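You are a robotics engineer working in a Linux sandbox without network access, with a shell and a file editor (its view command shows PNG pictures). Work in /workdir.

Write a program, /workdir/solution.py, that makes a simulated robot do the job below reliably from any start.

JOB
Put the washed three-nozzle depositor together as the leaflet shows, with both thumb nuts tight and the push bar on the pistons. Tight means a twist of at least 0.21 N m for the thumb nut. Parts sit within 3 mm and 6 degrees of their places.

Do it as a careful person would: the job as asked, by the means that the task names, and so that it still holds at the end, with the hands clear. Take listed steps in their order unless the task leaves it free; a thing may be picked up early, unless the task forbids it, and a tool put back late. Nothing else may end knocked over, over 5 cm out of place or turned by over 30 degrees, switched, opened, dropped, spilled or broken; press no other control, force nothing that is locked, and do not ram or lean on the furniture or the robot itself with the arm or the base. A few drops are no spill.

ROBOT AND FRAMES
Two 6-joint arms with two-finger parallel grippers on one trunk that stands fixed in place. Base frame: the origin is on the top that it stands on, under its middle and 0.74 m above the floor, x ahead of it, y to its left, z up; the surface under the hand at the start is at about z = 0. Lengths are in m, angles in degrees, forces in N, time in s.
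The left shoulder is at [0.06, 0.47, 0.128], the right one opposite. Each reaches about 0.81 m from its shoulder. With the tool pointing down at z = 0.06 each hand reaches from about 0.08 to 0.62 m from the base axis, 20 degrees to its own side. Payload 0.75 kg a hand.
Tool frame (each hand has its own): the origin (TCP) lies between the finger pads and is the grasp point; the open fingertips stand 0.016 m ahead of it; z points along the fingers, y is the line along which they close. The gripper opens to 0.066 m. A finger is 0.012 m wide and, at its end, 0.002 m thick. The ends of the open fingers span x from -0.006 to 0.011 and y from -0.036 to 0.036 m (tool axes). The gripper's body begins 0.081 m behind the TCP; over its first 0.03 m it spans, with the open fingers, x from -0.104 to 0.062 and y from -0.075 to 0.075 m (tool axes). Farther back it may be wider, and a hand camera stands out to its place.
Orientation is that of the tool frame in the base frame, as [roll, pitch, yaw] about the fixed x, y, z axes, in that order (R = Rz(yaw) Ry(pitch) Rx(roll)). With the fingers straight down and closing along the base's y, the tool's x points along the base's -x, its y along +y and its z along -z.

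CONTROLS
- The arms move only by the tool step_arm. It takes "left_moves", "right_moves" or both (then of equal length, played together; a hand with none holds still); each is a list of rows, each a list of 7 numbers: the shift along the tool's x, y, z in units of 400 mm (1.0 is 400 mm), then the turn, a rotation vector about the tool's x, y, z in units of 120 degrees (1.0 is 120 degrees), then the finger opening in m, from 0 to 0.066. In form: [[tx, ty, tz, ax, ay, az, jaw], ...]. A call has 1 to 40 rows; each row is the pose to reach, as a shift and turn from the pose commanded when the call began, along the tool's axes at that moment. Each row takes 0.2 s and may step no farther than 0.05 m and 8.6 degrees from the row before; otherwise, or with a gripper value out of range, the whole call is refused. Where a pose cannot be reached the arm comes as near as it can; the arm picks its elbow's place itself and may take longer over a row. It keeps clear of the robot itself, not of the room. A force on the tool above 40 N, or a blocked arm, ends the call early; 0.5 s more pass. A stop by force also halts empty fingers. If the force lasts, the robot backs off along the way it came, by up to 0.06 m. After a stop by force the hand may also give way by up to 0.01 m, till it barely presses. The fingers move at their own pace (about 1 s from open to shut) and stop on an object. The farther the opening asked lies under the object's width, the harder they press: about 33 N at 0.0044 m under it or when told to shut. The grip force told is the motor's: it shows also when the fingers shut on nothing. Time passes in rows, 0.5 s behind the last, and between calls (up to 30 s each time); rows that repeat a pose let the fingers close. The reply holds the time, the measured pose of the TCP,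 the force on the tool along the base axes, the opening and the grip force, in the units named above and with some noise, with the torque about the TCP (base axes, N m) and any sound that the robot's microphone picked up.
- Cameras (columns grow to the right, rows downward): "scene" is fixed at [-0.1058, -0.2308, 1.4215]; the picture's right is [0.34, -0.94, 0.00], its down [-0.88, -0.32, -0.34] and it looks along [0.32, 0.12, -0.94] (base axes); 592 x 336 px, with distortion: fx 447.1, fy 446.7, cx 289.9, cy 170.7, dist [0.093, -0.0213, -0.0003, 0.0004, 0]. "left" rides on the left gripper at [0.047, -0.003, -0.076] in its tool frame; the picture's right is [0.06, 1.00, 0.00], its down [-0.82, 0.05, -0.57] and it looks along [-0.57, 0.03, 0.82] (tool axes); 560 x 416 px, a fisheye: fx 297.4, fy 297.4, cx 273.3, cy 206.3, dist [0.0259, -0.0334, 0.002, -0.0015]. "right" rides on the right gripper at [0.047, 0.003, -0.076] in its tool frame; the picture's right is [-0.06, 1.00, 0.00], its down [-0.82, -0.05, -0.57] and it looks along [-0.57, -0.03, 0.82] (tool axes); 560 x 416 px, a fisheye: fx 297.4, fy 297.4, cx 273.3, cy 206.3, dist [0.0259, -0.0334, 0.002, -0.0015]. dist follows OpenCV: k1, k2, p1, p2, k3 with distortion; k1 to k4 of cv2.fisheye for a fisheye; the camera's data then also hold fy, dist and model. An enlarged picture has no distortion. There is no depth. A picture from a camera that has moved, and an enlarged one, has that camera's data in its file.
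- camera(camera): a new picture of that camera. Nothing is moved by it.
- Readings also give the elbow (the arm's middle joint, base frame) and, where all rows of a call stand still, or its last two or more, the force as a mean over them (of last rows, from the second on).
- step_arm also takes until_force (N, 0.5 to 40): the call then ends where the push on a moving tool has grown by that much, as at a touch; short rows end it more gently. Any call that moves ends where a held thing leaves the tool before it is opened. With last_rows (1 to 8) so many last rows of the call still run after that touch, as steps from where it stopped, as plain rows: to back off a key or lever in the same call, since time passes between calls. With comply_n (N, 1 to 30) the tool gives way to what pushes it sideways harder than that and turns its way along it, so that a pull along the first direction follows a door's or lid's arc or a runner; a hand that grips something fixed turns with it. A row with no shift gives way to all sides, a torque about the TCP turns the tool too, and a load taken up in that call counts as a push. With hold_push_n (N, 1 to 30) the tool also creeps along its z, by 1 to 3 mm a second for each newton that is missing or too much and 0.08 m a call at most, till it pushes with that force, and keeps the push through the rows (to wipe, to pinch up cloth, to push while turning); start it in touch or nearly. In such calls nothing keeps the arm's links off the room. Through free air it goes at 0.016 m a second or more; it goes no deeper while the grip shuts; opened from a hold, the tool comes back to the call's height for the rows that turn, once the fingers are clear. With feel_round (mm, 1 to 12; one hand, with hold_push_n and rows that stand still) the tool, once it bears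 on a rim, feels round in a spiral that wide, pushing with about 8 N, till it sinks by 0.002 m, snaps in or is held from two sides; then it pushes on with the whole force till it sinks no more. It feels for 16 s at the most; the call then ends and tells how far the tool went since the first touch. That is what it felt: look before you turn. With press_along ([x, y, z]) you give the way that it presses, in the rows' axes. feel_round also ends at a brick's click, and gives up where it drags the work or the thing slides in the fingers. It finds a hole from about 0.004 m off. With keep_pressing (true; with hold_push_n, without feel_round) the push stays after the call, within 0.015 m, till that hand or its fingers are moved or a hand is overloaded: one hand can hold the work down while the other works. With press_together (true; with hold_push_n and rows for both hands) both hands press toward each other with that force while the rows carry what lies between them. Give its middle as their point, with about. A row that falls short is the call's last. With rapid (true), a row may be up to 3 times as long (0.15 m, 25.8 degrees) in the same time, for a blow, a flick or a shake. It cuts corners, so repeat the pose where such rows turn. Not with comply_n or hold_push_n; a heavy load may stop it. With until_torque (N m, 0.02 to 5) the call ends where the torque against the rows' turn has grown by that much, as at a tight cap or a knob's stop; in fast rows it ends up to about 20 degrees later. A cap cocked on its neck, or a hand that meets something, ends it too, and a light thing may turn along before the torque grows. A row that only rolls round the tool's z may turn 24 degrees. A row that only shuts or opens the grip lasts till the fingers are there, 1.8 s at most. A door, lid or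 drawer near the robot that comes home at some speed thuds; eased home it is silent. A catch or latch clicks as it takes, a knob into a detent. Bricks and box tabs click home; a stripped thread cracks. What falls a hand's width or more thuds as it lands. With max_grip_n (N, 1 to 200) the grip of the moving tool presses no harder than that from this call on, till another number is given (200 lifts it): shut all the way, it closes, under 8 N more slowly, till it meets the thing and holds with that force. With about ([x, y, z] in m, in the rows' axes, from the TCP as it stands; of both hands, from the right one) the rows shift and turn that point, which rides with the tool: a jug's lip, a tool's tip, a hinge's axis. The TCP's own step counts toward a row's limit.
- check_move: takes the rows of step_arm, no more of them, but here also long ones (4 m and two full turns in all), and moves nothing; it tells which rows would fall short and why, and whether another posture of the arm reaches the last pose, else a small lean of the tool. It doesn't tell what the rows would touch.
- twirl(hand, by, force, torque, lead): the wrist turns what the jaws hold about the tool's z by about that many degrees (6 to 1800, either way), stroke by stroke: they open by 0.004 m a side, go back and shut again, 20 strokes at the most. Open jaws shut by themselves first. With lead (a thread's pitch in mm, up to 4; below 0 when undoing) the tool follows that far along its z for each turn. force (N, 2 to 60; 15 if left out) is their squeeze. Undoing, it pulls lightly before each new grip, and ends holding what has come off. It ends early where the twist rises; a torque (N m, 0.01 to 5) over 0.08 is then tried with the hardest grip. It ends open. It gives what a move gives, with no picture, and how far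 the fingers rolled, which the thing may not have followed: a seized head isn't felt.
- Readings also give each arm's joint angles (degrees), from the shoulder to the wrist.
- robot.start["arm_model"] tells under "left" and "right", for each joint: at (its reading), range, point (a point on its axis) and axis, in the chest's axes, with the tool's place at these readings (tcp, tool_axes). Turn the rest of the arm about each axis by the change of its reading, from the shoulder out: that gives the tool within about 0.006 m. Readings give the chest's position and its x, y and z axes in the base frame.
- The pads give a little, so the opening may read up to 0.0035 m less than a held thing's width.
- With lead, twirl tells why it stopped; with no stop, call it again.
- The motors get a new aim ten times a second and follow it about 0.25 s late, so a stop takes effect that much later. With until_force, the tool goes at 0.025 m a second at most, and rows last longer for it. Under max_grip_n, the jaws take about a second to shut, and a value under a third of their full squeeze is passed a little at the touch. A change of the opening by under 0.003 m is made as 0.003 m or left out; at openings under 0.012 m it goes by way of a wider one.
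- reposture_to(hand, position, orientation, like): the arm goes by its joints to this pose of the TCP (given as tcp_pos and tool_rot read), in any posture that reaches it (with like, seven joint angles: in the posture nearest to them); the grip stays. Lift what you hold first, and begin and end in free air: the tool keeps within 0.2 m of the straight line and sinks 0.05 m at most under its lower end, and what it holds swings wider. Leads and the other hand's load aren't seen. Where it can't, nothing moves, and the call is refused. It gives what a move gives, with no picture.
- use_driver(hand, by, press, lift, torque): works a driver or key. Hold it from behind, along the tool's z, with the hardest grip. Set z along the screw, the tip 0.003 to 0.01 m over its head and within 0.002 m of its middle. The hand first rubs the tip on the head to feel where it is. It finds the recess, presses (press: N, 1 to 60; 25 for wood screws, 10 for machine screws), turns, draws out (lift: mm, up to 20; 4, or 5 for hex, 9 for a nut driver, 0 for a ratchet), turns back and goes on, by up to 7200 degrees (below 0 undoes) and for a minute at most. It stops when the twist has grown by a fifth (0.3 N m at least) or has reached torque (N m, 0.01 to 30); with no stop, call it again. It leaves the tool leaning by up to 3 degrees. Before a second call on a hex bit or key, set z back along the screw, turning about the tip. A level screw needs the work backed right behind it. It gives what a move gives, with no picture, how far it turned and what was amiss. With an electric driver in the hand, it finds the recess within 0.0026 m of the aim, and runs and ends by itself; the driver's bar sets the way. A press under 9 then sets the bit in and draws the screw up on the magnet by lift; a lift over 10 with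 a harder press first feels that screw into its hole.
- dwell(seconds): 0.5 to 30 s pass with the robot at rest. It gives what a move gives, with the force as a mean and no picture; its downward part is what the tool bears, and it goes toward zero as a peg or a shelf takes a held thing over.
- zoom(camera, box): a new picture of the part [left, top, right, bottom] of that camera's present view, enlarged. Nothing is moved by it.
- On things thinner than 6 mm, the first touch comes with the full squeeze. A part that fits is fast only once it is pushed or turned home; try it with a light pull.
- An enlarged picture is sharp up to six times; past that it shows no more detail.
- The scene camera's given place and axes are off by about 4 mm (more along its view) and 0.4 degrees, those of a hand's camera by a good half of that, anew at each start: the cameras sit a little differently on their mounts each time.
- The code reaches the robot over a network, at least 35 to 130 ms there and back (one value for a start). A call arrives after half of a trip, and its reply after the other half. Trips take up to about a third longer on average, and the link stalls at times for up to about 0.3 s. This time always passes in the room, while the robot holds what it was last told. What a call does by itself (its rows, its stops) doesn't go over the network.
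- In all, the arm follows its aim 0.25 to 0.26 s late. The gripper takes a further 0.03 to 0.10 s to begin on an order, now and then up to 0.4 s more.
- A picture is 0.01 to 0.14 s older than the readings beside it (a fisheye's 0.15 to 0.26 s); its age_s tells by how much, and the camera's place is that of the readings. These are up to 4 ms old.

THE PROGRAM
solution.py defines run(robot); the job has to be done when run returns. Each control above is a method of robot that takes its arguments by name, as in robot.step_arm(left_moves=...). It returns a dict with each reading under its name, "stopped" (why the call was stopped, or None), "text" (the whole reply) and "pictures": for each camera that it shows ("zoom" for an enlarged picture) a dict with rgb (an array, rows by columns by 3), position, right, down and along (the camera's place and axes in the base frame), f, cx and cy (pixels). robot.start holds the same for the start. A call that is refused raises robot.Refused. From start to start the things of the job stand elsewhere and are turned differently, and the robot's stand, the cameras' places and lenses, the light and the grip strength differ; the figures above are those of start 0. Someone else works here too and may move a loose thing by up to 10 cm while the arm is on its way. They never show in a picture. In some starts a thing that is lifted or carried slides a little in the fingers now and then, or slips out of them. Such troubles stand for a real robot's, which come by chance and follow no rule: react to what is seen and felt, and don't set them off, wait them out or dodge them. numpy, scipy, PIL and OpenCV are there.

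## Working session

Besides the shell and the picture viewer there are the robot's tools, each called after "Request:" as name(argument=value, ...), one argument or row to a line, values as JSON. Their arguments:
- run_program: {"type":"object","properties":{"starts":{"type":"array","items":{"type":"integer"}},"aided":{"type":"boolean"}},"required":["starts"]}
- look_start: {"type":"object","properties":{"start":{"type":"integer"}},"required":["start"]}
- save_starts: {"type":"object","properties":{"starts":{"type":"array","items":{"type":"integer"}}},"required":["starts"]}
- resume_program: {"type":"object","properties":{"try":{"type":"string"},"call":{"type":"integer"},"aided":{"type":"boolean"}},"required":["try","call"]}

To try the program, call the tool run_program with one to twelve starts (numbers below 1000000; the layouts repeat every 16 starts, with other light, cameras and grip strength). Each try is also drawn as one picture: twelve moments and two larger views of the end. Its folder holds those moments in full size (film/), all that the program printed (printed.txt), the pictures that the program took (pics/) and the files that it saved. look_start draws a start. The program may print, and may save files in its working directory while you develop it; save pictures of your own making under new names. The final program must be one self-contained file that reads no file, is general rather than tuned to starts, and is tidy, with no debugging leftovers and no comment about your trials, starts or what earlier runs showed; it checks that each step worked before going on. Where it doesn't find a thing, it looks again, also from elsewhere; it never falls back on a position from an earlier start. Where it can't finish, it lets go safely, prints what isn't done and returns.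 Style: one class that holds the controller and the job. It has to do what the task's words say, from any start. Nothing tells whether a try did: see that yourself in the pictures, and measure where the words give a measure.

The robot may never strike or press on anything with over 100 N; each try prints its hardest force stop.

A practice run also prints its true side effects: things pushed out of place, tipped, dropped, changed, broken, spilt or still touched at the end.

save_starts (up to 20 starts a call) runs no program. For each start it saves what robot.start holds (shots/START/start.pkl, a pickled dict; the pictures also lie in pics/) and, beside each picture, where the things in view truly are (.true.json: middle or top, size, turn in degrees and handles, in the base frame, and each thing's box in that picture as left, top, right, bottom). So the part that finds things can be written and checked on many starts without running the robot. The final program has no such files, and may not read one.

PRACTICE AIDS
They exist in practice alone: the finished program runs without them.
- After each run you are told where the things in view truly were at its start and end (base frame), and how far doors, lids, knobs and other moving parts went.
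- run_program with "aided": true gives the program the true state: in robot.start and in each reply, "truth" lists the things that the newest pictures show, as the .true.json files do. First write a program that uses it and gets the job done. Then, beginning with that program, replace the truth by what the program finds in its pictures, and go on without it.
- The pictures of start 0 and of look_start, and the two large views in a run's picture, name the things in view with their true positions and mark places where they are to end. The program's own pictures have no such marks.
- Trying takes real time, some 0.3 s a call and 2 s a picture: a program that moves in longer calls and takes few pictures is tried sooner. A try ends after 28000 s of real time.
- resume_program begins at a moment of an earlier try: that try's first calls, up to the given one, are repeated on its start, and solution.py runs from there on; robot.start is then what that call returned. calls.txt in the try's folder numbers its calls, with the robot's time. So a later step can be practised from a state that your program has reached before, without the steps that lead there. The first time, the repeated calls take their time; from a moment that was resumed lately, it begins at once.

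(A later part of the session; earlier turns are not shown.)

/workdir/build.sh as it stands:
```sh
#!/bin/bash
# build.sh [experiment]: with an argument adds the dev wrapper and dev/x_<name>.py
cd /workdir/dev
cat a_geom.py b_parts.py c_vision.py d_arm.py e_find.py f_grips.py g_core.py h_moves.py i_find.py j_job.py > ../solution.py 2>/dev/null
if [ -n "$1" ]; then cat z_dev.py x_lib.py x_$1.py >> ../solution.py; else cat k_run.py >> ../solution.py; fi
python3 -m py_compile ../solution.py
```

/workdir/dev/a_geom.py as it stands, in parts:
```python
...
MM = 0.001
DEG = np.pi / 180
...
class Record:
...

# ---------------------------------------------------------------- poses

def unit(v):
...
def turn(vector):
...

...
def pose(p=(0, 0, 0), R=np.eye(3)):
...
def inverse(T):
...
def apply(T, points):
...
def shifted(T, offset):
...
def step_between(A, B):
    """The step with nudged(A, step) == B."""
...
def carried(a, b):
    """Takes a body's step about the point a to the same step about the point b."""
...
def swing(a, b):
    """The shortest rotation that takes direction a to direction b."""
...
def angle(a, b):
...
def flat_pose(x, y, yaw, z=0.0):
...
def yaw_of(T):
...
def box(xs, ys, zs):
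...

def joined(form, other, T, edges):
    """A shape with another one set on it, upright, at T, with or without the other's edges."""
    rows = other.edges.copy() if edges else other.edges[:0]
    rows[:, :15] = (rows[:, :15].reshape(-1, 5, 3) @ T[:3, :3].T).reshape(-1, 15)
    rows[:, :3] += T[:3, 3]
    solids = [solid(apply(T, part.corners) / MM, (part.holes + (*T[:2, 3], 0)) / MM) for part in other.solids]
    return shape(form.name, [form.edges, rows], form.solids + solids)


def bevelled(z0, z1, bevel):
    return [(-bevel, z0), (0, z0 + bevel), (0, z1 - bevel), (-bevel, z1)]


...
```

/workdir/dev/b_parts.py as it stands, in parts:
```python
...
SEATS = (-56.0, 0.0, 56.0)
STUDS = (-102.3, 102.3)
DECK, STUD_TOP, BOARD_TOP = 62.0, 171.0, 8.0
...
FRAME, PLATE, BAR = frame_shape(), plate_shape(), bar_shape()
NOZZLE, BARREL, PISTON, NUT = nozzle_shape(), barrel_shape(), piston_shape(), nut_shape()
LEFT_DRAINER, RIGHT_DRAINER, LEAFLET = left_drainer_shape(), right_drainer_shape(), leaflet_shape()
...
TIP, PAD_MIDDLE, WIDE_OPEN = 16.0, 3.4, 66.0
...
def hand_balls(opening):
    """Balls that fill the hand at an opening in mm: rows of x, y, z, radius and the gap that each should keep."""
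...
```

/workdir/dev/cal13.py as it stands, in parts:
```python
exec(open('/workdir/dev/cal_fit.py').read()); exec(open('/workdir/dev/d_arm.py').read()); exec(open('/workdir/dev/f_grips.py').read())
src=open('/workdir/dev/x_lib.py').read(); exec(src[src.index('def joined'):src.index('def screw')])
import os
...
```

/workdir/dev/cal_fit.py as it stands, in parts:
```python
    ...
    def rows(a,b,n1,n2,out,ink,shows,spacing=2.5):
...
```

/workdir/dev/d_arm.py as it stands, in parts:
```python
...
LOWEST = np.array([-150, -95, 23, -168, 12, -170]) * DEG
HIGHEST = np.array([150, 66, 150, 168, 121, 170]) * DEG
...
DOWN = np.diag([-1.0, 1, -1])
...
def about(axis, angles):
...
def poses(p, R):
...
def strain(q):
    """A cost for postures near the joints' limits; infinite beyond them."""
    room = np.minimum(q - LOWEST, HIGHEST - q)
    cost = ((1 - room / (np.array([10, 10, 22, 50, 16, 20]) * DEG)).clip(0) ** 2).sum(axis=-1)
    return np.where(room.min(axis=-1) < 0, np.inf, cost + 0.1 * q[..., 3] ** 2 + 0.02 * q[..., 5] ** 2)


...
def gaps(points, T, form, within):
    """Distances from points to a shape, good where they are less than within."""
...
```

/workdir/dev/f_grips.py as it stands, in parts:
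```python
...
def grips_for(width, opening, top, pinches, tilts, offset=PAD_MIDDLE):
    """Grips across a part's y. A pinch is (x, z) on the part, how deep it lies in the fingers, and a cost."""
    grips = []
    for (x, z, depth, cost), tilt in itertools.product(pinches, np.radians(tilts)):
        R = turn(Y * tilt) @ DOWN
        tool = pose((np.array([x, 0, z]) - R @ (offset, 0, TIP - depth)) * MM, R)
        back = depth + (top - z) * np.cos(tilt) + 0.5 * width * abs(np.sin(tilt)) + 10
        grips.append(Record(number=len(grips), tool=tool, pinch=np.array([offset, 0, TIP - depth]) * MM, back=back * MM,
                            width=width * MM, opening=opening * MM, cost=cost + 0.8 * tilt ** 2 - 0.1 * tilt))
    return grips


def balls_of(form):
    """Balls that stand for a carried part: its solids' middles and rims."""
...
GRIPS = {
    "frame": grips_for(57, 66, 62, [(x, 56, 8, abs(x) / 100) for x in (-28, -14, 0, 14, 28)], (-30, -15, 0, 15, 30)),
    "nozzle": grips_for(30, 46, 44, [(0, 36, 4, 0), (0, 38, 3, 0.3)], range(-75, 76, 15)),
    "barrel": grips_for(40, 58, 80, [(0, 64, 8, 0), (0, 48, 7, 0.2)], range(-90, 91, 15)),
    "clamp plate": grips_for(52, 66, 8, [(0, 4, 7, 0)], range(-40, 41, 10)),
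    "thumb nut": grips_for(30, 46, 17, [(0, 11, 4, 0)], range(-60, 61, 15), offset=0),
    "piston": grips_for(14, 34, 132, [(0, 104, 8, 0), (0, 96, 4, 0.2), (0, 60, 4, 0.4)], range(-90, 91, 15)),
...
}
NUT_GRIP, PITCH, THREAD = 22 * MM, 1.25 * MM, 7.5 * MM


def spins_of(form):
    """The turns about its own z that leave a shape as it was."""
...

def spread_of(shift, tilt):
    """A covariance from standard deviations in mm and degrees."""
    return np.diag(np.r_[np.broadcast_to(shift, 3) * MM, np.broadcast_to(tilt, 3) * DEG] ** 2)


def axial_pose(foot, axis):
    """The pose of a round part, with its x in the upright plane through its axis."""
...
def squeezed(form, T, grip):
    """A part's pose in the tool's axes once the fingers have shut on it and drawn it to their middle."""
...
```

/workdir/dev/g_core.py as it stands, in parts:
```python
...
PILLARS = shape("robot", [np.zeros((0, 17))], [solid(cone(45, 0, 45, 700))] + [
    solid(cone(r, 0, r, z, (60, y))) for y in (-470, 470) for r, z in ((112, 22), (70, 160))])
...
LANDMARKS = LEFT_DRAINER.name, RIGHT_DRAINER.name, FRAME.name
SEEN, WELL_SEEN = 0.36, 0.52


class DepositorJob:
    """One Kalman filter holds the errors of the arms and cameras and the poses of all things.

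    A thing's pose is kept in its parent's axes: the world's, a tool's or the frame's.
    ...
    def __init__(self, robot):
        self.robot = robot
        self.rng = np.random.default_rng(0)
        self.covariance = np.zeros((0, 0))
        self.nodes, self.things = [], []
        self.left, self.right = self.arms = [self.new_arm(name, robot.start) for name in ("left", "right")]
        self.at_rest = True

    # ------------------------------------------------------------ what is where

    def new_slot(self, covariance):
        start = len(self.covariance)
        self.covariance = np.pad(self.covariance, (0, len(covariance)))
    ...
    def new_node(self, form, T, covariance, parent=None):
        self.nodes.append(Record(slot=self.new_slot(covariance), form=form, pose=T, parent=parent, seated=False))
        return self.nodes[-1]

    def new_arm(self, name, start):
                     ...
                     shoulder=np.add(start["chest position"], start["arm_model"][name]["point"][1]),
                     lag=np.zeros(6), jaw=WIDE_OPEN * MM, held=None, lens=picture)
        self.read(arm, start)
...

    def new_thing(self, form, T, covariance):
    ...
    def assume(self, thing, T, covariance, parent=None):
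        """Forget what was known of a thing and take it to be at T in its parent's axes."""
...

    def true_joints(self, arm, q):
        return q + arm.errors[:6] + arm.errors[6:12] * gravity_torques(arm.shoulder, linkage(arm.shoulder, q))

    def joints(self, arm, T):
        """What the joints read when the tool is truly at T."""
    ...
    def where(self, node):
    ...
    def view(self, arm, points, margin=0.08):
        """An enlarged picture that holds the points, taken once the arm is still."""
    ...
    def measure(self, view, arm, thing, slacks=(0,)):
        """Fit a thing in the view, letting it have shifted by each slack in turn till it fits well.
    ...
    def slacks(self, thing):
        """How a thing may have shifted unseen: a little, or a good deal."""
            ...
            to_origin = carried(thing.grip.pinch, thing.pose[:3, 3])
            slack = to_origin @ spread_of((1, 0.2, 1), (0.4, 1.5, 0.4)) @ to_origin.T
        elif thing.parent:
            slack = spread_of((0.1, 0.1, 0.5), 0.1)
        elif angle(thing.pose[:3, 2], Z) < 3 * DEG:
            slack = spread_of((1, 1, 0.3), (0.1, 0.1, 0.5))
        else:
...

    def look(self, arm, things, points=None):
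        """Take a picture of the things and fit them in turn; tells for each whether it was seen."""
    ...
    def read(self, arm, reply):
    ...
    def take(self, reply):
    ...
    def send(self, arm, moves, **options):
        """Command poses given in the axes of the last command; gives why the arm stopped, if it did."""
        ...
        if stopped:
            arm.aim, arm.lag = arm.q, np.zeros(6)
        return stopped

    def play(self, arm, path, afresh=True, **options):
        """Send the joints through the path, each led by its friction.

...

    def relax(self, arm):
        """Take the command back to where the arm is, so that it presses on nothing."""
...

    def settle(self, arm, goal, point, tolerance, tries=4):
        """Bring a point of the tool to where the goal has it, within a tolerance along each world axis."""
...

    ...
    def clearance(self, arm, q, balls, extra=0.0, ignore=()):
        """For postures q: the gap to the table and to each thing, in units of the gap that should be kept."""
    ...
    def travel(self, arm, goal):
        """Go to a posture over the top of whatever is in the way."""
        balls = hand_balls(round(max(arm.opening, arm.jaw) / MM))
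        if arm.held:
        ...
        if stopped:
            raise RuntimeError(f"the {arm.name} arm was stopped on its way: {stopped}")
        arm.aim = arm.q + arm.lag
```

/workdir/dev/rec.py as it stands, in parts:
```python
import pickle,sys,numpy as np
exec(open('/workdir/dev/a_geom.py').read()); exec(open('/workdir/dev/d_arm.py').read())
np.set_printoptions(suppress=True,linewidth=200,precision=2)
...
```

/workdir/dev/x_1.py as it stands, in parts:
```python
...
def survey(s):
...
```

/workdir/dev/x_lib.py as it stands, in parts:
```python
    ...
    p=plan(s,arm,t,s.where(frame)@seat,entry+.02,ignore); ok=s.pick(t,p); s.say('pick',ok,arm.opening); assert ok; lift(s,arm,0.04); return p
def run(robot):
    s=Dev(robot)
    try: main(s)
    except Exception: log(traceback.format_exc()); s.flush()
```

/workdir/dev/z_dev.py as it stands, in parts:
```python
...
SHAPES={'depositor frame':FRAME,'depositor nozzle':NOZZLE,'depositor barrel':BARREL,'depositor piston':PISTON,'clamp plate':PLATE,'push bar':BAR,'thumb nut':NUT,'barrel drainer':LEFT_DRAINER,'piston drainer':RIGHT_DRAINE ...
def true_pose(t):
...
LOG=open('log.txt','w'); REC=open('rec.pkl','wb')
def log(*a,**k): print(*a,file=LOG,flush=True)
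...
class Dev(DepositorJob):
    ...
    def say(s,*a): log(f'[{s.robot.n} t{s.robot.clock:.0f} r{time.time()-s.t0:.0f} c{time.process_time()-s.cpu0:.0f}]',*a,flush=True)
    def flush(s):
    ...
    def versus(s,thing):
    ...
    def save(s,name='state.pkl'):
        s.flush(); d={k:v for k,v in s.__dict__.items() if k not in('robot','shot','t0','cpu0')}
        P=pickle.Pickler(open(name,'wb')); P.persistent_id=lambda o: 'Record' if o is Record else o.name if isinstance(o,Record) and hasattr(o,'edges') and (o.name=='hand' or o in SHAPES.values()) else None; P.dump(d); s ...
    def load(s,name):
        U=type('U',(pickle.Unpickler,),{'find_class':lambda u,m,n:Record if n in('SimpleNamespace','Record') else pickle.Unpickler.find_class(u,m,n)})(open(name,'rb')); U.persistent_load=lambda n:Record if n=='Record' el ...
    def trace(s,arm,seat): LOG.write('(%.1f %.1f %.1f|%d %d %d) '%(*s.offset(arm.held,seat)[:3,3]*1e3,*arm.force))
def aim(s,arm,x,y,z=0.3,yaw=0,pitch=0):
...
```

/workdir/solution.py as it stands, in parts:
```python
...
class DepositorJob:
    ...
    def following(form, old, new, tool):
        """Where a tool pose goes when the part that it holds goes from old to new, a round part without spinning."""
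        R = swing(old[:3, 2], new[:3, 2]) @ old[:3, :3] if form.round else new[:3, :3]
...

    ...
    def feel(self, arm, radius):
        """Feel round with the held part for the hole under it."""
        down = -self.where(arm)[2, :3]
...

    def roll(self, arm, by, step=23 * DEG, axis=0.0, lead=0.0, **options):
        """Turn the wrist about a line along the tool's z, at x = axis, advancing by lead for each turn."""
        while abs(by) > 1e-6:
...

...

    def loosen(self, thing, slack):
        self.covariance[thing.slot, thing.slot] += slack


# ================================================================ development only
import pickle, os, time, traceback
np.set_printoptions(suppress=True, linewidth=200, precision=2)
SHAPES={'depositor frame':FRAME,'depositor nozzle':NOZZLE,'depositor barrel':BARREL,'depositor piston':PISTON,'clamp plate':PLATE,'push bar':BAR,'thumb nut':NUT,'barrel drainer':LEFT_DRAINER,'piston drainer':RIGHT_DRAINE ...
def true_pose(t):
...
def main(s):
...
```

```bash
cd /workdir && mkdir -p dev/old && cp dev/[a-h]_*.py dev/x_lib.py dev/z_dev.py dev/old/ && python3 - <<'E'
import re
def sub(path,a,b,count=1):
    s=open(path).read(); assert a in s,(path,a); open(path,'w').write(s.replace(a,b,count))
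# geometry: no joined shapes
s=open('dev/a_geom.py').read(); i=s.index('def joined('); j=s.index('def bevelled('); open('dev/a_geom.py','w').write(s[:i]+s[j:])
sub('dev/a_geom.py','''# ---------------------------------------------------------------- poses
''','''class Setback(Exception):
    """Something went otherwise than planned: the job has to take stock before it goes on."""


# ---------------------------------------------------------------- poses
''')
sub('dev/d_arm.py','''    cost = ((1 - room / (np.array([10, 10, 22, 50, 16, 20]) * DEG)).clip(0) ** 2).sum(axis=-1)
''','''    cost = ((1 - room / (np.array([10, 10, 22, 50, 16, 20]) * DEG)).clip(0) ** 2).sum(axis=-1)
    cost = cost + ((60 * DEG - q[..., 2]).clip(0) / (18 * DEG)) ** 2
''')
sub('dev/d_arm.py','"""A cost for postures near the joints\' limits; infinite beyond them."""','"""A cost for postures near the joints\' limits, infinite beyond them, and for a stretched arm, which is unsteady."""')
sub('dev/f_grips.py','back = depth + (top - z) * np.cos(tilt) + 0.5','back = depth + max((top - z) * np.cos(tilt), -z * np.cos(tilt)) + 0.5')
sub('dev/f_grips.py','grips.append(Record(number=len(grips), tool=tool,','grips.append(Record(failures=0, tilt=tilt, tool=tool,')
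sub('dev/f_grips.py','[(0, 36, 4, 0), (0, 38, 3, 0.3)], range(-75, 76, 15))','[(0, 36, 4, 0), (0, 38, 3, 0.3)], range(-150, 151, 15))')
sub('dev/f_grips.py','[(0, 11, 4, 0)], range(-60, 61, 15), offset=0)','[(0, 11, 4, 0)], range(-150, 151, 15), offset=0)')
sub('dev/f_grips.py','NUT_GRIP, PITCH, THREAD = 22 * MM, 1.25 * MM, 7.5 * MM\n','''NUT_GRIP, PITCH, THREAD = 22 * MM, 1.25 * MM, 7.5 * MM
SNUG, TIGHT = 0.14, 0.35
''')
sub('dev/f_grips.py','def spread_of(','''def rests_of(form):
    """The poses in which a part can be set down on the table, with its middle over the origin."""
    tilts = {"nozzle": (90,), "thumb nut": (0, 90)}.get(form.name, (0,))
    rests = []
    for tilt in tilts:
        for heading in range(0, 360 if tilt else 1 if form.round else 180, 45):
            R = turn(Z * heading * DEG) @ turn(Y * tilt * DEG)
            rests.append(pose((*-R[:2, 2] * form.height / 2, -(form.corners @ R[2]).min()), R))
    return np.array(rests)


def spread_of(''')
p='dev/g_core.py'
sub(p,'''        self.at_rest = True

''','''        self.at_rest = True
        self.frame, self.trouble = None, None
        self.seats = [Record(form=form, pose=pose(np.array([x, 0, z]) * MM), entry=entry * MM, on_frame=True, thing=None)
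                      for form, places, z, entry in LEAFLET_STEPS for x in places]

''')
sub(p,'SEEN, WELL_SEEN = 0.36, 0.52\n','''SEEN, WELL_SEEN = 0.36, 0.52

# What goes on the frame, in order: the part, its places along the deck, its height there, and how far above that it enters.
LEAFLET_STEPS = [(NOZZLE, SEATS, 32, 30), (BARREL, SEATS, DECK, 14), (PLATE, (0,), 142, 29), (NUT, STUDS, 150, 21),
                 (PISTON, SEATS, 76, 74), (BAR, (0,), 191, 18)]
''')
sub(p,'form=form, pose=T, parent=parent, seated=False))','form=form, pose=T, parent=parent))')
sub(p,'lag=np.zeros(6), jaw=WIDE_OPEN * MM, held=None, lens=picture)','lag=np.zeros(6), jaw=WIDE_OPEN * MM, held=None, parked=False, lens=picture)')
sub(p,'''    def true_joints(''','''    def loosen(self, thing, slack):
        self.covariance[thing.slot, thing.slot] += slack

    def forget(self, thing):
        self.things.remove(thing)
        self.nodes.remove(thing)

    def true_joints(''')
sub(p,'''            slack = to_origin @ spread_of((1, 0.2, 1), (0.4, 1.5, 0.4)) @ to_origin.T
        elif thing.parent:
            slack = spread_of((0.1, 0.1, 0.5), 0.1)
''','''            slack = to_origin @ spread_of((1, 0.2, 1), (0.4, 1.5, 0.4)) @ to_origin.T
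            return 0.25 * slack, 4 * slack, 25 * slack, 100 * slack
        if thing.parent:
            slack = spread_of((0.1, 0.1, 0.3), 0.7 if thing.form is PISTON else 0.1)
''')
sub(p,'''            arm.aim, arm.lag = arm.q, np.zeros(6)
        return stopped
''','''            arm.aim, arm.lag = arm.q, np.zeros(6)
        if arm.held and arm.opening < EMPTY:
            raise Setback(f"the {arm.held.form.name} slipped out of the hand")
        return stopped
''')
sub(p,'SEEN, WELL_SEEN = 0.36, 0.52\n','SEEN, WELL_SEEN = 0.36, 0.52\nEMPTY = 3 * MM\n')
s=open(p).read(); i=s.index('    def relax('); j=s.index('    def settle('); open(p,'w').write(s[:i]+s[j:])
sub(p,'''        """Go to a posture over the top of whatever is in the way."""
''','''        """Go to a posture over the top of whatever is in the way, with the other arm parked."""
        for other in self.arms:
            if other is not arm:
                self.park(other)
        self.pass_over(arm, goal)
        arm.parked = False

    def park(self, arm):
        if not arm.parked:
            self.pass_over(arm, self.joints(arm, pose((0.25, 0.96 * arm.shoulder[1], 0.3), DOWN)))
            arm.parked = True

    def pass_over(self, arm, goal):
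''')
sub(p,'raise RuntimeError(f"the {arm.name} arm was stopped on its way: {stopped}")','raise Setback(f"the {arm.name} arm was stopped on its way: {stopped}")')
E
cat > dev/h_moves.py <<'E'

    # ------------------------------------------------------------ choosing how to move a part

    def place(self, seat):
        return self.where(self.frame) @ seat.pose if seat.on_frame else seat.pose

    def holds(self, form, T, rise, ignore=()):
        """For each arm and grip: the cost of holding a part at T, lifting it by rise and backing off, and the tool's pose."""
        grips = GRIPS[form.name]
        tools = T @ spins_of(form)[:, None] @ np.array([grip.tool for grip in grips])
        back = -tools[..., :3, 2] * np.array([grip.back for grip in grips])[:, None]
        stages = np.stack([poses(tools[..., :3, 3] + shift, tools[..., :3, :3]) for shift in (0, back / 2, back, Z * rise)])
        costs = []
        for arm in self.arms:
            q = self.joints(arm, stages)
            cost = np.maximum(strain(q[0]), 0.5 * strain(q).max(axis=0))
            cost[(np.abs(q - q[0]).max(axis=(0, -1)) > 0.8) | (tools[..., 2, 2] > 0.1)] = np.inf
            fine = np.isfinite(cost)
            if fine.any():
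                room = self.clearance(arm, q[:3, fine], hand_balls(grips[0].opening / MM), ignore=ignore).min(axis=0)
                cost[fine] += np.where(room.min(axis=-1) < 0.3, np.inf, 0.4 * ((2.5 - room).clip(0) ** 2).sum(axis=-1))
            costs.append(cost)
        return np.min(costs, axis=1), tools[np.argmin(costs, axis=1), np.arange(len(grips))]

    def stances(self, thing):
        """The poses that a thing may be said to have: some parts are the same either way up."""
        T, form = self.where(thing), thing.form
        flipped = T @ pose(Z * form.height, turn(X * np.pi))
        if not form.round:
            return [T if T[2, 2] > 0 else flipped]
        return [axial_pose(each[:3, 3], each[:3, 2]) for each in ([T, flipped] if form is BARREL else [T])]

    def room_for(self, thing, T):
        """The least gap between the other things and this one, were it at each of the poses T."""
        points = balls_of(thing.form)[:, :3] @ np.swapaxes(T[..., :3, :3], -1, -2) + T[..., None, :3, 3]
        others = [(self.where(other), other.form) for other in self.things if thing not in (other, other.parent)]
        return np.min([gaps(points, *other, 0.06).min(axis=-1) for other in others + [(np.eye(4), PILLARS)]], axis=0)

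    def rests(self, thing):
        """Free places on the table for a thing: some between the arms, and one near each."""
        spots = np.array(box(np.arange(0.1, 0.5, 0.025), np.arange(-0.45, 0.46, 0.025), (0,)))
        ways = rests_of(thing.form)
        candidates = poses(spots[:, None] + ways[:, :3, 3], ways[:, :3, :3])
        room = self.room_for(thing, candidates)
        free = room > 0.025
        crowding = 2 * (0.06 - room.max(axis=1)).clip(0)
        reach = np.array([np.linalg.norm((spots - arm.shoulder)[:, :2], axis=1) for arm in self.arms])
        chosen = []
        for rank, count in ((reach.max(axis=0), 5), (abs(reach[0] - 0.36), 1), (abs(reach[1] - 0.36), 1)):
            for _ in range(count):
                taken = (np.linalg.norm(spots[:, None] - spots[chosen], axis=2) < 0.045).any(axis=1)
                chosen.append(np.where(free.any(axis=1) & ~taken, rank + crowding, np.inf).argmin())
        return [Record(pose=T, entry=0.0, on_frame=False) for T in candidates[chosen][free[chosen]]]

    def route(self, thing, seat, by_table):
        """The cheapest way to take a thing to its seat, or first to a rest from where it can better be taken there."""
        form, stances = thing.form, self.stances(thing)
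        grips = GRIPS[form.name]
        own = np.array([grip.cost + grip.failures for grip in grips])
        picks = [self.holds(form, stance, 0.04) for stance in stances]
        picking = np.min([cost for cost, _ in picks], axis=0) + own

        def leg(to, cost, tools, later):
            a, k = np.unravel_index((picking + cost).argmin(), cost.shape)
            s = np.argmin([costs[a, k] for costs, _ in picks])
            return Record(cost=(picking + cost)[a, k] + later, thing=thing, arm=self.arms[a], grip=grips[k],
                          stance=stances[s], tool=picks[s][1][a, k], seat=to, end=tools[a, k])

        seating, tools = self.holds(form, self.place(seat), seat.entry + 0.02, [thing])
        if form is NUT:
            seating += [12 * grip.tilt ** 2 for grip in grips]
        best = leg(seat, seating, tools, 0)
        if by_table and best.cost > picking.min() + seating.min() + RELAY:
            for rest in self.rests(thing):
                resting, tools = self.holds(form, rest.pose, 0.04, [thing])
                later = min((resting + own + seating).min(), 30 + 10 * angle(rest.pose[:3, 2], Z))
                best = min(best, leg(rest, resting, tools, later + RELAY), key=lambda way: way.cost)
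        return best

    # ------------------------------------------------------------ picking and placing

    @staticmethod
    def following(form, old, new, tool):
        """Where a tool pose goes when the part that it holds goes from old to new, a round part without spinning."""
        R = swing(old[:3, 2], new[:3, 2]) @ old[:3, :3] if form.round else new[:3, :3]
        return pose(new[:3, 3], R) @ inverse(old) @ tool

    def pick(self, plan):
        """Take a thing as planned; False if it lies otherwise than the plan has it."""
        arm, grip, thing = plan.arm, plan.grip, plan.thing
        self.trouble = plan.stance[:3, 3]
        if thing.parent is None:
            self.assume(thing, plan.stance, self.covariance[thing.slot, thing.slot] + self.slacks(thing)[1])
        before = self.where(thing)
        for back in (grip.back + 0.025, grip.back):
            q = self.joints(arm, plan.tool @ pose(-Z * back))
            if np.isfinite(strain(q)):
                break
        arm.jaw = grip.opening
        self.travel(arm, q)
        if not self.look(arm, [thing])[0]:
            raise Setback(f"the {thing.form.name} is no longer where it was")
        goal = self.following(thing.form, before, self.where(thing), plan.tool)
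        if np.linalg.norm(apply(goal, grip.pinch) - apply(plan.tool, grip.pinch)) > 0.012:
            return False
        self.line(arm, goal @ pose(-Z * (grip.back - 0.004)))
        self.settle(arm, goal @ pose(-Z * (grip.back - 0.004)), grip.pinch, 2.5 * MM)
        if not self.line(arm, goal @ pose(-Z * 0.004)):
            self.settle(arm, goal, grip.pinch, 1.0 * MM)
            self.grip(arm, 0)
        if arm.jaw > 0 or abs(arm.opening - grip.width + 2 * MM) > 4 * MM:
            grip.failures += 1
            self.grip(arm, grip.opening)
            self.line(arm, goal @ pose(-Z * grip.back))
            raise Setback(f"the fingers missed the {thing.form.name}")
        arm.held, thing.grip = thing, grip
        in_hand = squeezed(thing.form, inverse(self.where(arm)) @ self.where(thing), grip)
        self.assume(thing, in_hand, spread_of(0.3, 0.5), arm)
        self.loosen(thing, 2 * self.slacks(thing)[1])
        return True

    def tool_over(self, plan, height):
        """The tool pose, close to the planned one, that holds the part at a height over its seat."""
        form, planned = plan.thing.form, plan.end @ plan.thing.pose
        target = shifted(self.place(plan.seat), Z * height)
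        if not form.round and planned[:3, 0] @ target[:3, 0] < 0:
            target = target @ flat_pose(0, 0, np.pi)
        return self.following(form, planned, target, plan.end)

    def height(self, plan):
        return self.where(plan.thing)[2, 3] - self.place(plan.seat)[2, 3]

    def look_at_seat(self, arm, seat, things):
        """Look at a seat and at things near it, and fit the frame by itself or by its plate; True if all are seen."""
        points = [apply(self.where(thing), thing.form.corners) for thing in things]
        points.append(self.place(seat)[:3, 3] + box((-0.04, 0.04), (-0.04, 0.04), (seat.entry,)))
        marks = [self.frame] + [each.thing for each in self.seats if each.form is PLATE and each.thing] if seat.on_frame else []
        seen = self.look(arm, marks + things, np.vstack(points))
        return all(seen[len(marks):]) and (any(seen[:len(marks)]) or not marks)

    def line_up(self, plan):
        """Bring the held part just over its entry, by looking at both."""
        arm, entry = plan.arm, plan.seat.entry
        for height in (entry + 0.007, entry + 0.004):
            if not self.look_at_seat(arm, plan.seat, [plan.thing]):
                raise Setback(f"the {plan.thing.form.name} or its place can't be made out")
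            self.settle(arm, self.tool_over(plan, height), plan.thing.pose[:3, 3], np.array([1, 1, 2.5]) * MM)

    def lower(self, plan):
        """Take the held part down till it bears. Below its entry it is steered only if nothing else keeps it upright."""
        arm, entry, form = plan.arm, plan.seat.entry, plan.thing.form
        stalls, sliding, height = 0, np.inf, self.height(plan)
        while stalls < (1 if height < 2 * MM and form is not BAR else 3) and height > -3 * MM:
            step = np.clip(0.3 * min(height, abs(height - entry)), 3.5 * MM, 10 * MM)
            steered = height > entry or form in (PISTON, BAR)
            goal = self.tool_over(plan, height - step) if steered else shifted(self.where(arm), -Z * step)
            if self.line(arm, goal, afresh=False):
                break
            stalls, height = (stalls + 1) * (height - self.height(plan) < 0.8 * MM), self.height(plan)
            sliding = min(sliding, arm.force[2])
            if stalls and arm.force[2] > max(sliding, 4) + 8:
                break

    def feel(self, arm):
        """Feel round with the held part for the hole under it."""
        self.send(arm, [np.eye(4)] * 3, hold_push_n=8, feel_round=3, press_along=[*map(float, -self.where(arm)[2, :3])])
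        arm.aim = arm.q

    def let_go(self, arm):
        """Open the hand and back it off from what it held."""
        thing, arm.held = arm.held, None
        self.assume(thing, self.where(thing), spread_of(2, 2))
        self.grip(arm, thing.grip.opening)
        self.line(arm, self.where(arm) @ pose(-Z * thing.grip.back))

    def bring(self, plan):
        """Carry the held part to its seat, work it in and let go of it."""
        arm, seat, thing = plan.arm, plan.seat, plan.thing
        away = np.linalg.norm((self.where(thing) - self.place(seat))[:2, 3])
        inside = seat.on_frame and away < 0.008 and self.height(plan) < 0.55 * seat.entry
        if inside:
            self.line(arm, self.tool_over(plan, self.height(plan) + 2 * MM))
            self.lower(plan)
        else:
            self.line(arm, shifted(self.where(arm), Z * 0.04))
            self.travel(arm, self.joints(arm, self.tool_over(plan, seat.entry + 0.02)))
            self.trouble = self.place(seat)[:3, 3]
        for _ in range(0 if inside else 5):
            self.line_up(plan)
            self.lower(plan)
            if seat.on_frame and self.height(plan) > 0.55 * seat.entry:
                self.feel(arm)
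            if not seat.on_frame or self.height(plan) < 0.55 * seat.entry:
                inside = True
                break
            self.line(arm, shifted(self.where(arm), Z * (seat.entry + 0.015 - self.height(plan))))
            self.loosen(self.frame, self.slacks(self.frame)[1])
        if not inside:
            raise Setback(f"the {thing.form.name} won't go into its place")
        self.let_go(arm)

    def check_seat(self, arm, seat, thing):
        """Look whether a thing sits in its seat, and note it there if it does."""
        form = thing.form
        lift = THREAD if form is NUT else 0
        self.assume(thing, shifted(seat.pose, Z * lift), spread_of((0.5, 0.5, 1.5), 1.5 if form in (PISTON, BAR) else 0.7), self.frame)
        if form is BAR:
            self.loosen(thing, spread_of((3, 3, 0), 0))
        self.loosen(self.frame, self.slacks(self.frame)[0])
        if not self.look_at_seat(arm, seat, [thing]):
            self.assume(thing, self.where(thing), spread_of(5, 5))
            raise Setback(f"the {form.name} doesn't show in its place")
        top = apply(inverse(seat.pose) @ thing.pose, Z * form.height) - Z * (form.height + lift)
        if np.linalg.norm(top[:2]) < 2.5 * MM and top[2] < 2.5 * MM and angle(thing.pose[:3, 2], Z) < 4 * DEG:
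            seat.thing = thing
            if form not in (PISTON, BAR):
                self.assume(thing, shifted(seat.pose, Z * lift), spread_of((0.4, 0.4, 0.1), (0.1, 0.1, 0.3)), self.frame)
E
cat > dev/j_job.py <<'E'

    # ------------------------------------------------------------ the frame

    def stud_costs(self, T):
        """For frame poses T: how hard it is for each arm to turn a nut on each stud."""
        tops = np.stack([(T @ (x * MM, 0, 0.172, 1))[..., :3] for x in STUDS], axis=-2)
        q = np.stack([self.joints(arm, poses(tops, DOWN)) for arm in self.arms])
        near_trunk = ((0.19 - np.linalg.norm(tops[..., :2], axis=-1)).clip(0) / 0.04) ** 2
        return 2 * strain(q * (1, 1, 1, 1, 1, 0)) + near_trunk

    def awkwardness(self, T):
        """For frame poses T: a cost of putting on the nuts, which lie on the left, and the plate and bar, on the right."""
        left, right = self.stud_costs(T)
        cost = np.minimum(left, right + 0.4).sum(axis=-1)
        for form, height in ((PLATE, 0.175), (BAR, 0.215)):
            grips = GRIPS[form.name]
            tools = T[:, None, None] @ pose(Z * height) @ spins_of(form)[:, None] @ np.array([grip.tool for grip in grips])
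            left, right = [(strain(self.joints(arm, tools)) + [grip.cost for grip in grips]).min(axis=(1, 2)) for arm in self.arms]
            cost += np.minimum(left + 2 * RELAY, right)
        return np.minimum(cost, 100)

    def frame_move(self):
        """A plan to slide the frame to where the hands can work on it with ease; None if it had better stay."""
        T, grips = self.where(self.frame), GRIPS[FRAME.name]
        start = np.array([*T[:2, 3], yaw_of(T)])
        goals = np.array(box(np.arange(0.18, 0.35, 0.015), np.arange(-0.02, 0.09, 0.015), start[2] + np.radians(np.arange(-100, 101, 10))))

        def flat(rows):
            return poses(rows * (1, 1, 0), about(Z, rows[..., 2]))

        costs = self.awkwardness(flat(goals)) + 0.8 + np.abs(goals - start) @ (2, 2, 0.4)
        least, best = self.awkwardness(T[None])[0], None
        for k in np.argsort(costs)[:400]:
            if costs[k] >= least:
                break
            path = flat(np.linspace(start, goals[k], 8))
            room = self.room_for(self.frame, path)
            if room.min() < min(room[0], 0.012) or room[-1] < 0.015:
                continue
            tools = path[:, None, None] @ spins_of(FRAME)[:, None] @ np.array([grip.tool for grip in grips])
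            for arm in self.arms:
                q = self.joints(arm, tools)
                cost = costs[k] + 30 * max(0.04 - room[-1], 0) + 0.3 * strain(q).max(axis=0) + [grip.cost + grip.failures for grip in grips]
                cost[(np.abs(np.diff(q, axis=0)).max(axis=(0, -1)) > 0.6) | (np.abs(q[..., 5]).max(axis=0) > 140 * DEG)] = np.inf
                fine = cost < least
                if fine.any():
                    cost[fine] += np.where(self.clearance(arm, q[0, fine], hand_balls(WIDE_OPEN)).min(axis=-1) < 0.8, np.inf, 0)
                spin, g = np.unravel_index(cost.argmin(), cost.shape)
                if cost[spin, g] < least:
                    least, best = cost[spin, g], Record(thing=self.frame, arm=arm, grip=grips[g], stance=T, tool=tools[0, spin, g],
                                                        end=tools[-1, spin, g], seat=Record(pose=path[-1], on_frame=False))
        return best

    def slide_frame(self, plan):
        """Ease the frame's weight and slide it. It twists in the fingers, so it is looked at and the hand goes on."""
        arm, frame, nominal = plan.arm, self.frame, self.frame.pose
        self.line(arm, shifted(self.where(arm), Z * 0.008))
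        for _ in range(3):
            if self.line(arm, self.tool_over(plan, 0.008), step=0.004):
                break
            to_origin = carried(plan.grip.pinch, frame.pose[:3, 3])
            upright = self.where(arm)[2, :3]
            twist = spread_of(2, 1.5)
            twist[3:, 3:] += np.outer(upright, upright) * (10 * DEG) ** 2
            self.loosen(frame, to_origin @ twist @ to_origin.T)
            self.look(arm, [frame])
            miss = step_between(self.where(frame), self.where(frame) @ inverse(frame.pose) @ inverse(self.where(arm))
                                @ self.tool_over(plan, 0) @ frame.pose)
            if np.linalg.norm(miss[:2]) < 0.006 and abs(miss[5]) < 4 * DEG:
                break
        T = self.where(frame)
        T = flat_pose(*T[:2, 3], yaw_of(T))
        self.line(arm, shifted(self.where(arm), -Z * 0.008))
        self.line(arm, T @ inverse(nominal))
        self.let_go(arm)
        self.assume(frame, T, spread_of((3, 3, 0.3), (0.1, 0.1, 3)))
        if not self.look(arm, [frame])[0]:
            raise Setback("the frame isn't where it was put")

    def set_frame(self):
        for _ in range(4):
            plan = self.frame_move()
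            if plan is None:
                return
            if self.pick(plan):
                self.slide_frame(plan)

    # ------------------------------------------------------------ the nuts

    def roll(self, arm, by, step=23 * DEG, axis=0.0, lead=0.0, **options):
        """Turn the wrist about a line along the tool's z, at x = axis, advancing by lead for each turn."""
        while abs(by) > 1e-6:
            part = np.clip(by, -min(170 * DEG, 39 * step), min(170 * DEG, 39 * step))
            angles = np.linspace(0, part, 2 + int(abs(part) / step))[1:]
            stopped = self.send(arm, poses(X * axis + Z * lead * angles[:, None] / (2 * np.pi), about(Z, angles)) @ pose(-X * axis), **options)
            if stopped:
                return stopped
            by -= part
        return None

    def reach_nut(self, seat):
        """Put the open fingers of the better arm round a nut; gives the arm and the wrist's free range."""
        nut, side = seat.thing, int(seat.pose[0, 3] > 0)
        arm = self.arms[np.argmin(self.stud_costs(self.where(self.frame))[:, side])]
        self.trouble = self.where(nut)[:3, 3]
        rolls = np.radians(np.arange(-160, 161, 10))
        q = np.tile(self.joints(arm, pose(self.place(seat)[:3, 3] + Z * NUT_GRIP, DOWN)), (len(rolls), 1))
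        q[:, 5] = rolls
        free = np.isfinite(strain(q)) & (self.clearance(arm, q, hand_balls(44), ignore=[nut]).min(axis=1) > 0.5)
        runs = np.flatnonzero(np.diff(np.r_[False, free, False])).reshape(-1, 2) - (0, 1)
        if not len(runs) or np.diff(runs).max() < 6:
            raise Setback("a stud is out of reach")
        first, last = rolls[runs[np.diff(runs).argmax()]]
        q = self.joints(arm, pose(self.where(nut)[:3, 3] + Z * (NUT_GRIP + 0.028), DOWN))
        arm.jaw = 44 * MM
        self.travel(arm, np.r_[q[:5], first].clip(LOWEST, HIGHEST))
        self.centre_on(arm, seat, 0, 0.02, 2 * MM)
        self.line(arm, shifted(self.where(arm), -Z * 0.018))
        return arm, first, last

    def centre_on(self, arm, seat, axis, above, tolerance):
        """Look at the frame, which creeps while the nuts are turned, and set the hand upright over a nut."""
        self.loosen(self.frame, self.slacks(self.frame)[0])
        if not self.look_at_seat(arm, seat, []):
            raise Setback("the frame is no longer where it was")
        R = self.where(arm)[:3, :3]
        goal = pose(self.where(seat.thing)[:3, 3] + Z * (NUT_GRIP + above), swing(R[:, 2], -Z) @ R) @ pose(-X * axis)
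        self.line(arm, goal)
        self.settle(arm, goal, np.zeros(3), np.array([1, 1, 1.6]) * tolerance)

    def stroke(self, arm, seat, first, by, force, **options):
        """Take a nut anew at that roll of the wrist and turn it down; gives why the turn ended early, if it did."""
        nut, axis = seat.thing, (PAD_MIDDLE if force > 10 else 1.5) * MM
        self.grip(arm, 40 * MM)
        self.roll(arm, first - arm.aim[5])
        self.centre_on(arm, seat, axis, 0, 0.7 * MM)
        self.grip(arm, 0, force)
        if not 24 * MM < arm.opening < 32 * MM:
            raise Setback("the fingers missed a thumb nut")
        before = arm.q[5]
        stopped = self.roll(arm, by, axis=axis, lead=PITCH, **options)
        nut.pose[2, 3] = max(nut.pose[2, 3] - 0.985 * PITCH * (arm.q[5] - before) / (2 * np.pi), seat.pose[2, 3])
        return stopped

    def leave_nut(self, arm):
        self.grip(arm, 44 * MM)
        self.line(arm, shifted(self.where(arm), Z * 0.028))

    def run_down(self, seat):
        """Turn a nut, by count, till just short of the plate, which one nut alone would tip up."""
        arm, first, last = self.reach_nut(seat)
        while (gap := seat.thing.pose[2, 3] - seat.pose[2, 3] - 0.4 * MM) > 0.1 * MM:
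            if self.stroke(arm, seat, first, min(last - first, gap / PITCH * 2 * np.pi), 10, until_torque=0.15):
                break
        self.leave_nut(arm)

    def tighten(self, seat, twist):
        """Turn a nut on till the wrist, which adds its own friction, reads that twist."""
        arm, first, last = self.reach_nut(seat)
        for _ in range(int(6 * np.pi / (last - first)) + 1):
            if self.stroke(arm, seat, first, last - first - 30 * DEG, 200, step=4 * DEG, until_torque=max(twist - 0.12, 0.1)):
                for _ in range(10):
                    if min(arm.twist, self.steady_twist(arm)) >= twist:
                        return self.leave_nut(arm)
                    self.roll(arm, 3 * DEG, axis=PAD_MIDDLE * MM)
        self.leave_nut(arm)
        raise Setback("a thumb nut doesn't come tight")

    def steady_twist(self, arm):
        self.take(self.robot.dwell(seconds=0.5))
        return arm.twist

    # ------------------------------------------------------------ the job

    def install(self, form):
        """Fill the seats for one kind of part, those farthest from where the parts lie first."""
        for _ in range(20):
            empty = [seat for seat in self.seats if seat.form is form and not seat.thing]
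            if not empty:
                return
            things = [thing for thing in self.things if thing.form is form and thing not in [seat.thing for seat in self.seats]]
            if not things:
                raise Setback(f"a {form.name} is missing")
            seat = max(empty, key=lambda seat: self.place(seat)[1, 3] * -np.sign(self.where(things[0])[1, 3]))
            for thing in things:
                if thing.parent:
                    seat, things = min(empty, key=lambda seat: abs(seat.pose[0, 3] - thing.pose[0, 3])), [thing]
                    break
            thing = min(things, key=lambda thing: self.route(thing, seat, False).cost)
            plan = self.route(thing, seat, not thing.parent)
            if not np.isfinite(plan.cost):
                self.trouble = self.where(thing)[:3, 3]
                raise Setback(f"a {form.name} is out of reach")
            if not self.pick(plan):
                continue
            self.bring(plan)
            if plan.seat is seat:
                self.check_seat(plan.arm, seat, thing)
            elif not self.look(plan.arm, [thing])[0]:
                raise Setback(f"the {form.name} didn't stay where it was put")
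        raise Setback(f"a {form.name} won't sit right")

    def recover(self):
        """Free the hands and look round again."""
        for arm in self.arms:
            thing = arm.held
            if thing and thing is not self.frame and arm.opening > EMPTY:
                self.put_aside(arm)
            elif thing:
                self.trouble = self.where(thing)[:3, 3]
                self.let_go(arm)
            elif arm.jaw == 0:
                self.leave_nut(arm)
        self.survey(self.trouble)

    def put_aside(self, arm):
        """Set the held part down on the table as gently as its grip allows."""
        thing, index = arm.held, self.arms.index(arm)
        k = GRIPS[thing.form.name].index(thing.grip)
        thing.grip.failures += 0.5
        options = [(self.holds(thing.form, rest.pose, 0.04, [thing]), rest) for rest in self.rests(thing)]
        (cost, tools), rest = min(options, key=lambda option: option[0][0][index, k])
        plan = Record(arm=arm, thing=thing, seat=rest, end=tools[index, k])
        if np.isfinite(cost[index, k]):
            self.line(arm, shifted(self.where(arm), Z * 0.04))
            self.travel(arm, self.joints(arm, self.tool_over(plan, 0.04)))
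            self.lower(plan)
        self.trouble = self.where(thing)[:3, 3]
        self.let_go(arm)

    def persist(self, step):
        """Do a step, taking stock after each setback; False if it fails time and again."""
        for attempt in range(8):
            try:
                if attempt:
                    self.recover()
                step()
                return True
            except (Setback, self.robot.Refused) as setback:
                print(f"Setback: {setback}.")
        return False

    def steps(self):
        first, second = [seat for seat in self.seats if seat.form is NUT]
        return [("finding the parts", self.survey),
                ("standing the frame within reach", self.set_frame),
                ("the nozzles", lambda: self.install(NOZZLE)),
                ("the barrels", lambda: self.install(BARREL)),
                ("the clamp plate", lambda: self.install(PLATE)),
                ("the thumb nuts", lambda: self.install(NUT)),
                ("running down the first nut", lambda: self.run_down(first)),
                ("running down the second nut", lambda: self.run_down(second)),
                ("snugging the second nut", lambda: self.tighten(second, SNUG)),
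                ("tightening the first nut", lambda: self.tighten(first, TIGHT)),
                ("tightening the second nut", lambda: self.tighten(second, TIGHT)),
                ("the pistons", lambda: self.install(PISTON)),
                ("the push bar", lambda: self.install(BAR))]

    def assemble(self):
        steps = self.steps()
        while steps and self.persist(steps[0][1]):
            steps.pop(0)
        self.persist(self.stand_clear)
        print("Not done: " + ", ".join(name for name, _ in steps) + "." if steps else "The depositor is put together.")

    def stand_clear(self):
        if any(arm.jaw == 0 for arm in self.arms):
            raise Setback("a hand is still shut")
        for arm in self.arms:
            self.park(arm)
E
cat > dev/k_run.py <<'E'


def run(robot):
    DepositorJob(robot).assemble()
E
cat > dev/i_find.py <<'E'

    # ------------------------------------------------------------ finding things

    def vantage(self, point, used=(), distance=0.36):
        """An arm and a posture that look down on a point, from another side than the used ways of looking."""
        tilt, heading, roll = np.radians(box((2, 15, 30, 45), range(0, 360, 30), range(0, 360, 30))).T
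        R = about(Z, heading) @ about(Y, -tilt) @ about(Z, roll - heading) @ DOWN
        tools = poses(point - R[..., 2] * (distance - 0.076) - R[..., 0] * 0.047, R)
        cost = 1.5 * tilt ** 2 + 0.3 * np.sin(roll) ** 2 + sum(2 * np.exp(-((R[..., 2] - way) ** 2).sum(axis=1) / 0.12) for way in used)
        best = Record(cost=np.inf)
        for arm in self.arms:
            q = self.joints(arm, tools)
            total = cost + 0.3 * strain(q) + 0.1 * np.abs(q - arm.q).sum(axis=1) + 0.3 * arm.parked
            few = np.argsort(total)[:60]
            total = total[few] + np.where(self.clearance(arm, q[few], hand_balls(WIDE_OPEN), 0.02).min(axis=1) < 1, np.inf, 0)
            if total.min() < best.cost:
                k = few[total.argmin()]
                best = Record(cost=total.min(), arm=arm, q=q[k], way=R[k, :, 2])
        return best

    def overview(self, vantage):
        """Go to a vantage and take a picture of all that the fingers don't hide."""
        arm = vantage.arm
        arm.jaw = WIDE_OPEN * MM
        self.travel(arm, vantage.q)
        return self.view(arm, apply(self.where(arm.camera), 0.3 * np.array(box((-0.72, 0.72), (-1.5, -0.06), (1,)))), 0)
E
sed -i 's/^EMPTY = 3 \* MM$/EMPTY = 3 * MM\nRELAY = 1.5/' dev/g_core.py
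python3 - <<'E'
s=open('/workdir/dev/z_dev.py').read()
i=s.index('    def trace(')
s=s[:i]+'''    def survey(s,near=None):
        if REAL: return super().survey(near)
        spots=[(.34,.30),(.22,.42),(.47,.40),(.48,.14),(.25,.08),(.34,-.26),(.25,-.08),(.48,-.14),(.47,-.40),(.22,-.42)] if near is None else [near[:2]]*2
        used=[]; done=[]
        if near is not None:
            for t in list(s.things):
                if t.parent is None and t.form.name not in LANDMARKS and np.linalg.norm(s.where(t)[:2,3]-near[:2])<.15 and t.form is not LEAFLET: s.forget(t)
        for x,y in spots:
            van=s.vantage(np.array([x,y,.02]),used if near is not None else ()); used.append(van.way); arm=van.arm; v=s.overview(van)
            for t in s.robot.truth:
                f=SHAPES[t['name']]; T=true_pose(t); cov=spread_of((.5,.5,.3),(.1,.1,.4)) if t['tilt']==0 else spread_of(3,8)
                mid=lambda o:apply(s.where(o),Z*f.height/2); same=[o for o in s.things if o.form is f]
                if f.name in LANDMARKS+('leaflet',) and same:
                    if np.linalg.norm(mid(same[0])-t['centre'])>.008 and f is not LEAFLET: s.assume(same[0],T,cov)
                elif not any(np.linalg.norm(mid(o)-t['centre'])<.012 for o in same):
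                    o=s.new_thing(f,T,cov)
                    if f is FRAME: s.frame=o
            order=sorted([t for t in s.things if t.form in (FRAME,LEFT_DRAINER,RIGHT_DRAINER,PLATE)],key=lambda t:np.linalg.norm(s.where(t)[:2,3]-(x,y)))
            for t in order: s.measure(v,arm,t)
            s.measure(v,arm,arm.hand)
            for t in s.things:
                if t not in order and t.form is not LEAFLET and t.parent is None: s.measure(v,arm,t)
    def line(s,arm,goal,*a,**k):
        r=super().line(arm,goal,*a,**k); p=getattr(s,'tracing',None)
        if p: LOG.write('(%.1f %.1f %.1f|%d) '%(*(inverse(s.place(p.seat))@s.where(p.thing))[:3,3]*1e3,arm.force[2]))
        return r
    def lower(s,p):
        s.tracing=p
        try: super().lower(p)
        finally: s.tracing=None
        s.say('lowered %.1f'%(s.height(p)*1e3),'elbow %.0f'%(p.arm.q[2]/DEG))
    def pick(s,p):
        s.say('PICK',p.thing.form.name,p.arm.name,'tilt %.0f'%(p.grip.tilt/DEG),'z %.0f'%(apply(p.grip.tool,p.grip.pinch)[2]*1e3),'cost %.2f'%getattr(p,'cost',0),'from',p.stance[:3,3]*1e3,'%.0f'%(angle(p.stance[:3,2],Z)/DEG),'to',s.place(p.seat)[:3,3]*1e3,'' if p.seat.on_frame else 'TABLE %.0f'%(yaw_of(p.seat.pose)/DEG))
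        r=super().pick(p); s.say('picked',r,p.arm.opening); return r
    def check_seat(s,arm,seat,t):
        try: super().check_seat(arm,seat,t)
        finally: s.say('SEAT',seat.thing is t,s.versus(t))
    def slide_frame(s,p): super().slide_frame(p); s.say(s.versus(s.frame),'awk',s.awkwardness(s.where(s.frame)[None]))
    def stroke(s,arm,seat,first,by,force,**o):
        r=super().stroke(arm,seat,first,by,force,**o); s.say('stroke',arm.name,'%.0f of %.0f gap %.1f twist %.2f w %.1f'%((arm.q[5]-first)/DEG,by/DEG,seat.thing.pose[2,3]*1e3-150,arm.twist,arm.opening*1e3),s.versus(seat.thing).split('true')[-1]); return r
    def steady_twist(s,arm): a=arm.twist; r=super().steady_twist(arm); LOG.write('tw %.0f %.2f %.2f; '%(arm.q[5]/DEG,a,r)); return r
    def persist(s,step):
        def logged():
            try: step()
            except Exception as e: s.say('SETBACK',repr(e)); raise
        r=super().persist(logged); s.stepno=getattr(s,'stepno',0)+1; s.save(f'step{s.stepno}.pkl'); return r
REAL=False
def aim(s,arm,x,y,z=0.3,yaw=0,pitch=0):
    T=pose((x,y,z),turn(Z*yaw*DEG)@turn(-Y*pitch*DEG)@DOWN); s.travel(arm,s.joints(arm,T))
def of(s,form): return [t for t in s.things if t.form.name==form.name]
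'''
s=s.replace("else o.name if isinstance(o,Record) and hasattr(o,'edges') and (o.name=='hand' or o in SHAPES.values()) else None","else o.name if isinstance(o,Record) and hasattr(o,'edges') and (o.name=='hand' or o in SHAPES.values()) else None")
s=s.replace("'shot','t0','cpu0')","'shot','t0','cpu0','extra')")
open('/workdir/dev/z_dev.py','w').write(s)
open('/workdir/dev/x_lib.py','w').write('''def run(robot):
    s=Dev(robot)
    try: main(s)
    except Exception: log(traceback.format_exc()); s.flush()
def resume(s,path):
    s.load(path); k=s.stepno; steps=s.steps; s.steps=lambda:steps()[k:]; Dev.steps=lambda s:DepositorJob.steps(s)[k:]; del s.steps; s.assemble()
''')
open('/workdir/dev/x_all.py','w').write('def main(s): s.assemble()\n')
open('/workdir/dev/x_survey.py','w').write("def main(s): s.survey(); s.save()\n")
E
./build.sh all; cat tab.py; ls shots shots/0
```

```text
import json,pickle,sys
for s in range(16):
    th={}
    for c in ['scene','left','right']:
        for t in json.load(open(f'shots/{s}/pics/000_{c}.true.json'))['things']:
            th[(t['name'],tuple(t['centre']))]=t
    d=pickle.load(open(f'shots/{s}/start.pkl','rb'))
    print('---',s,d['left_tcp_pos'],d['right_tcp_pos'],'chest',d['chest position'],d['chest axes'][0], 'cam',d['pictures']['scene']['position'], d['arm_model']['left']['point'][1], d['arm_model']['right']['point'][1], d['pictures']['left']['rgb'].shape, d['pictures']['left']['f'], d['pictures']['scene']['rgb'].shape)
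    for k in sorted(th):
        t=th[k]
        print('  ',t['name'],t['centre'],t['size'],t['yaw'],t['tilt'],t['foot_top_z'], {a:b for a,b in t.items() if a not in('name','centre','size','yaw','tilt','foot_top_z','box')} or '')
shots:
0
1
10
11
12
13
14
15
2
3
4
5
6
7
8
9

shots/0:
pics
start.pkl
```

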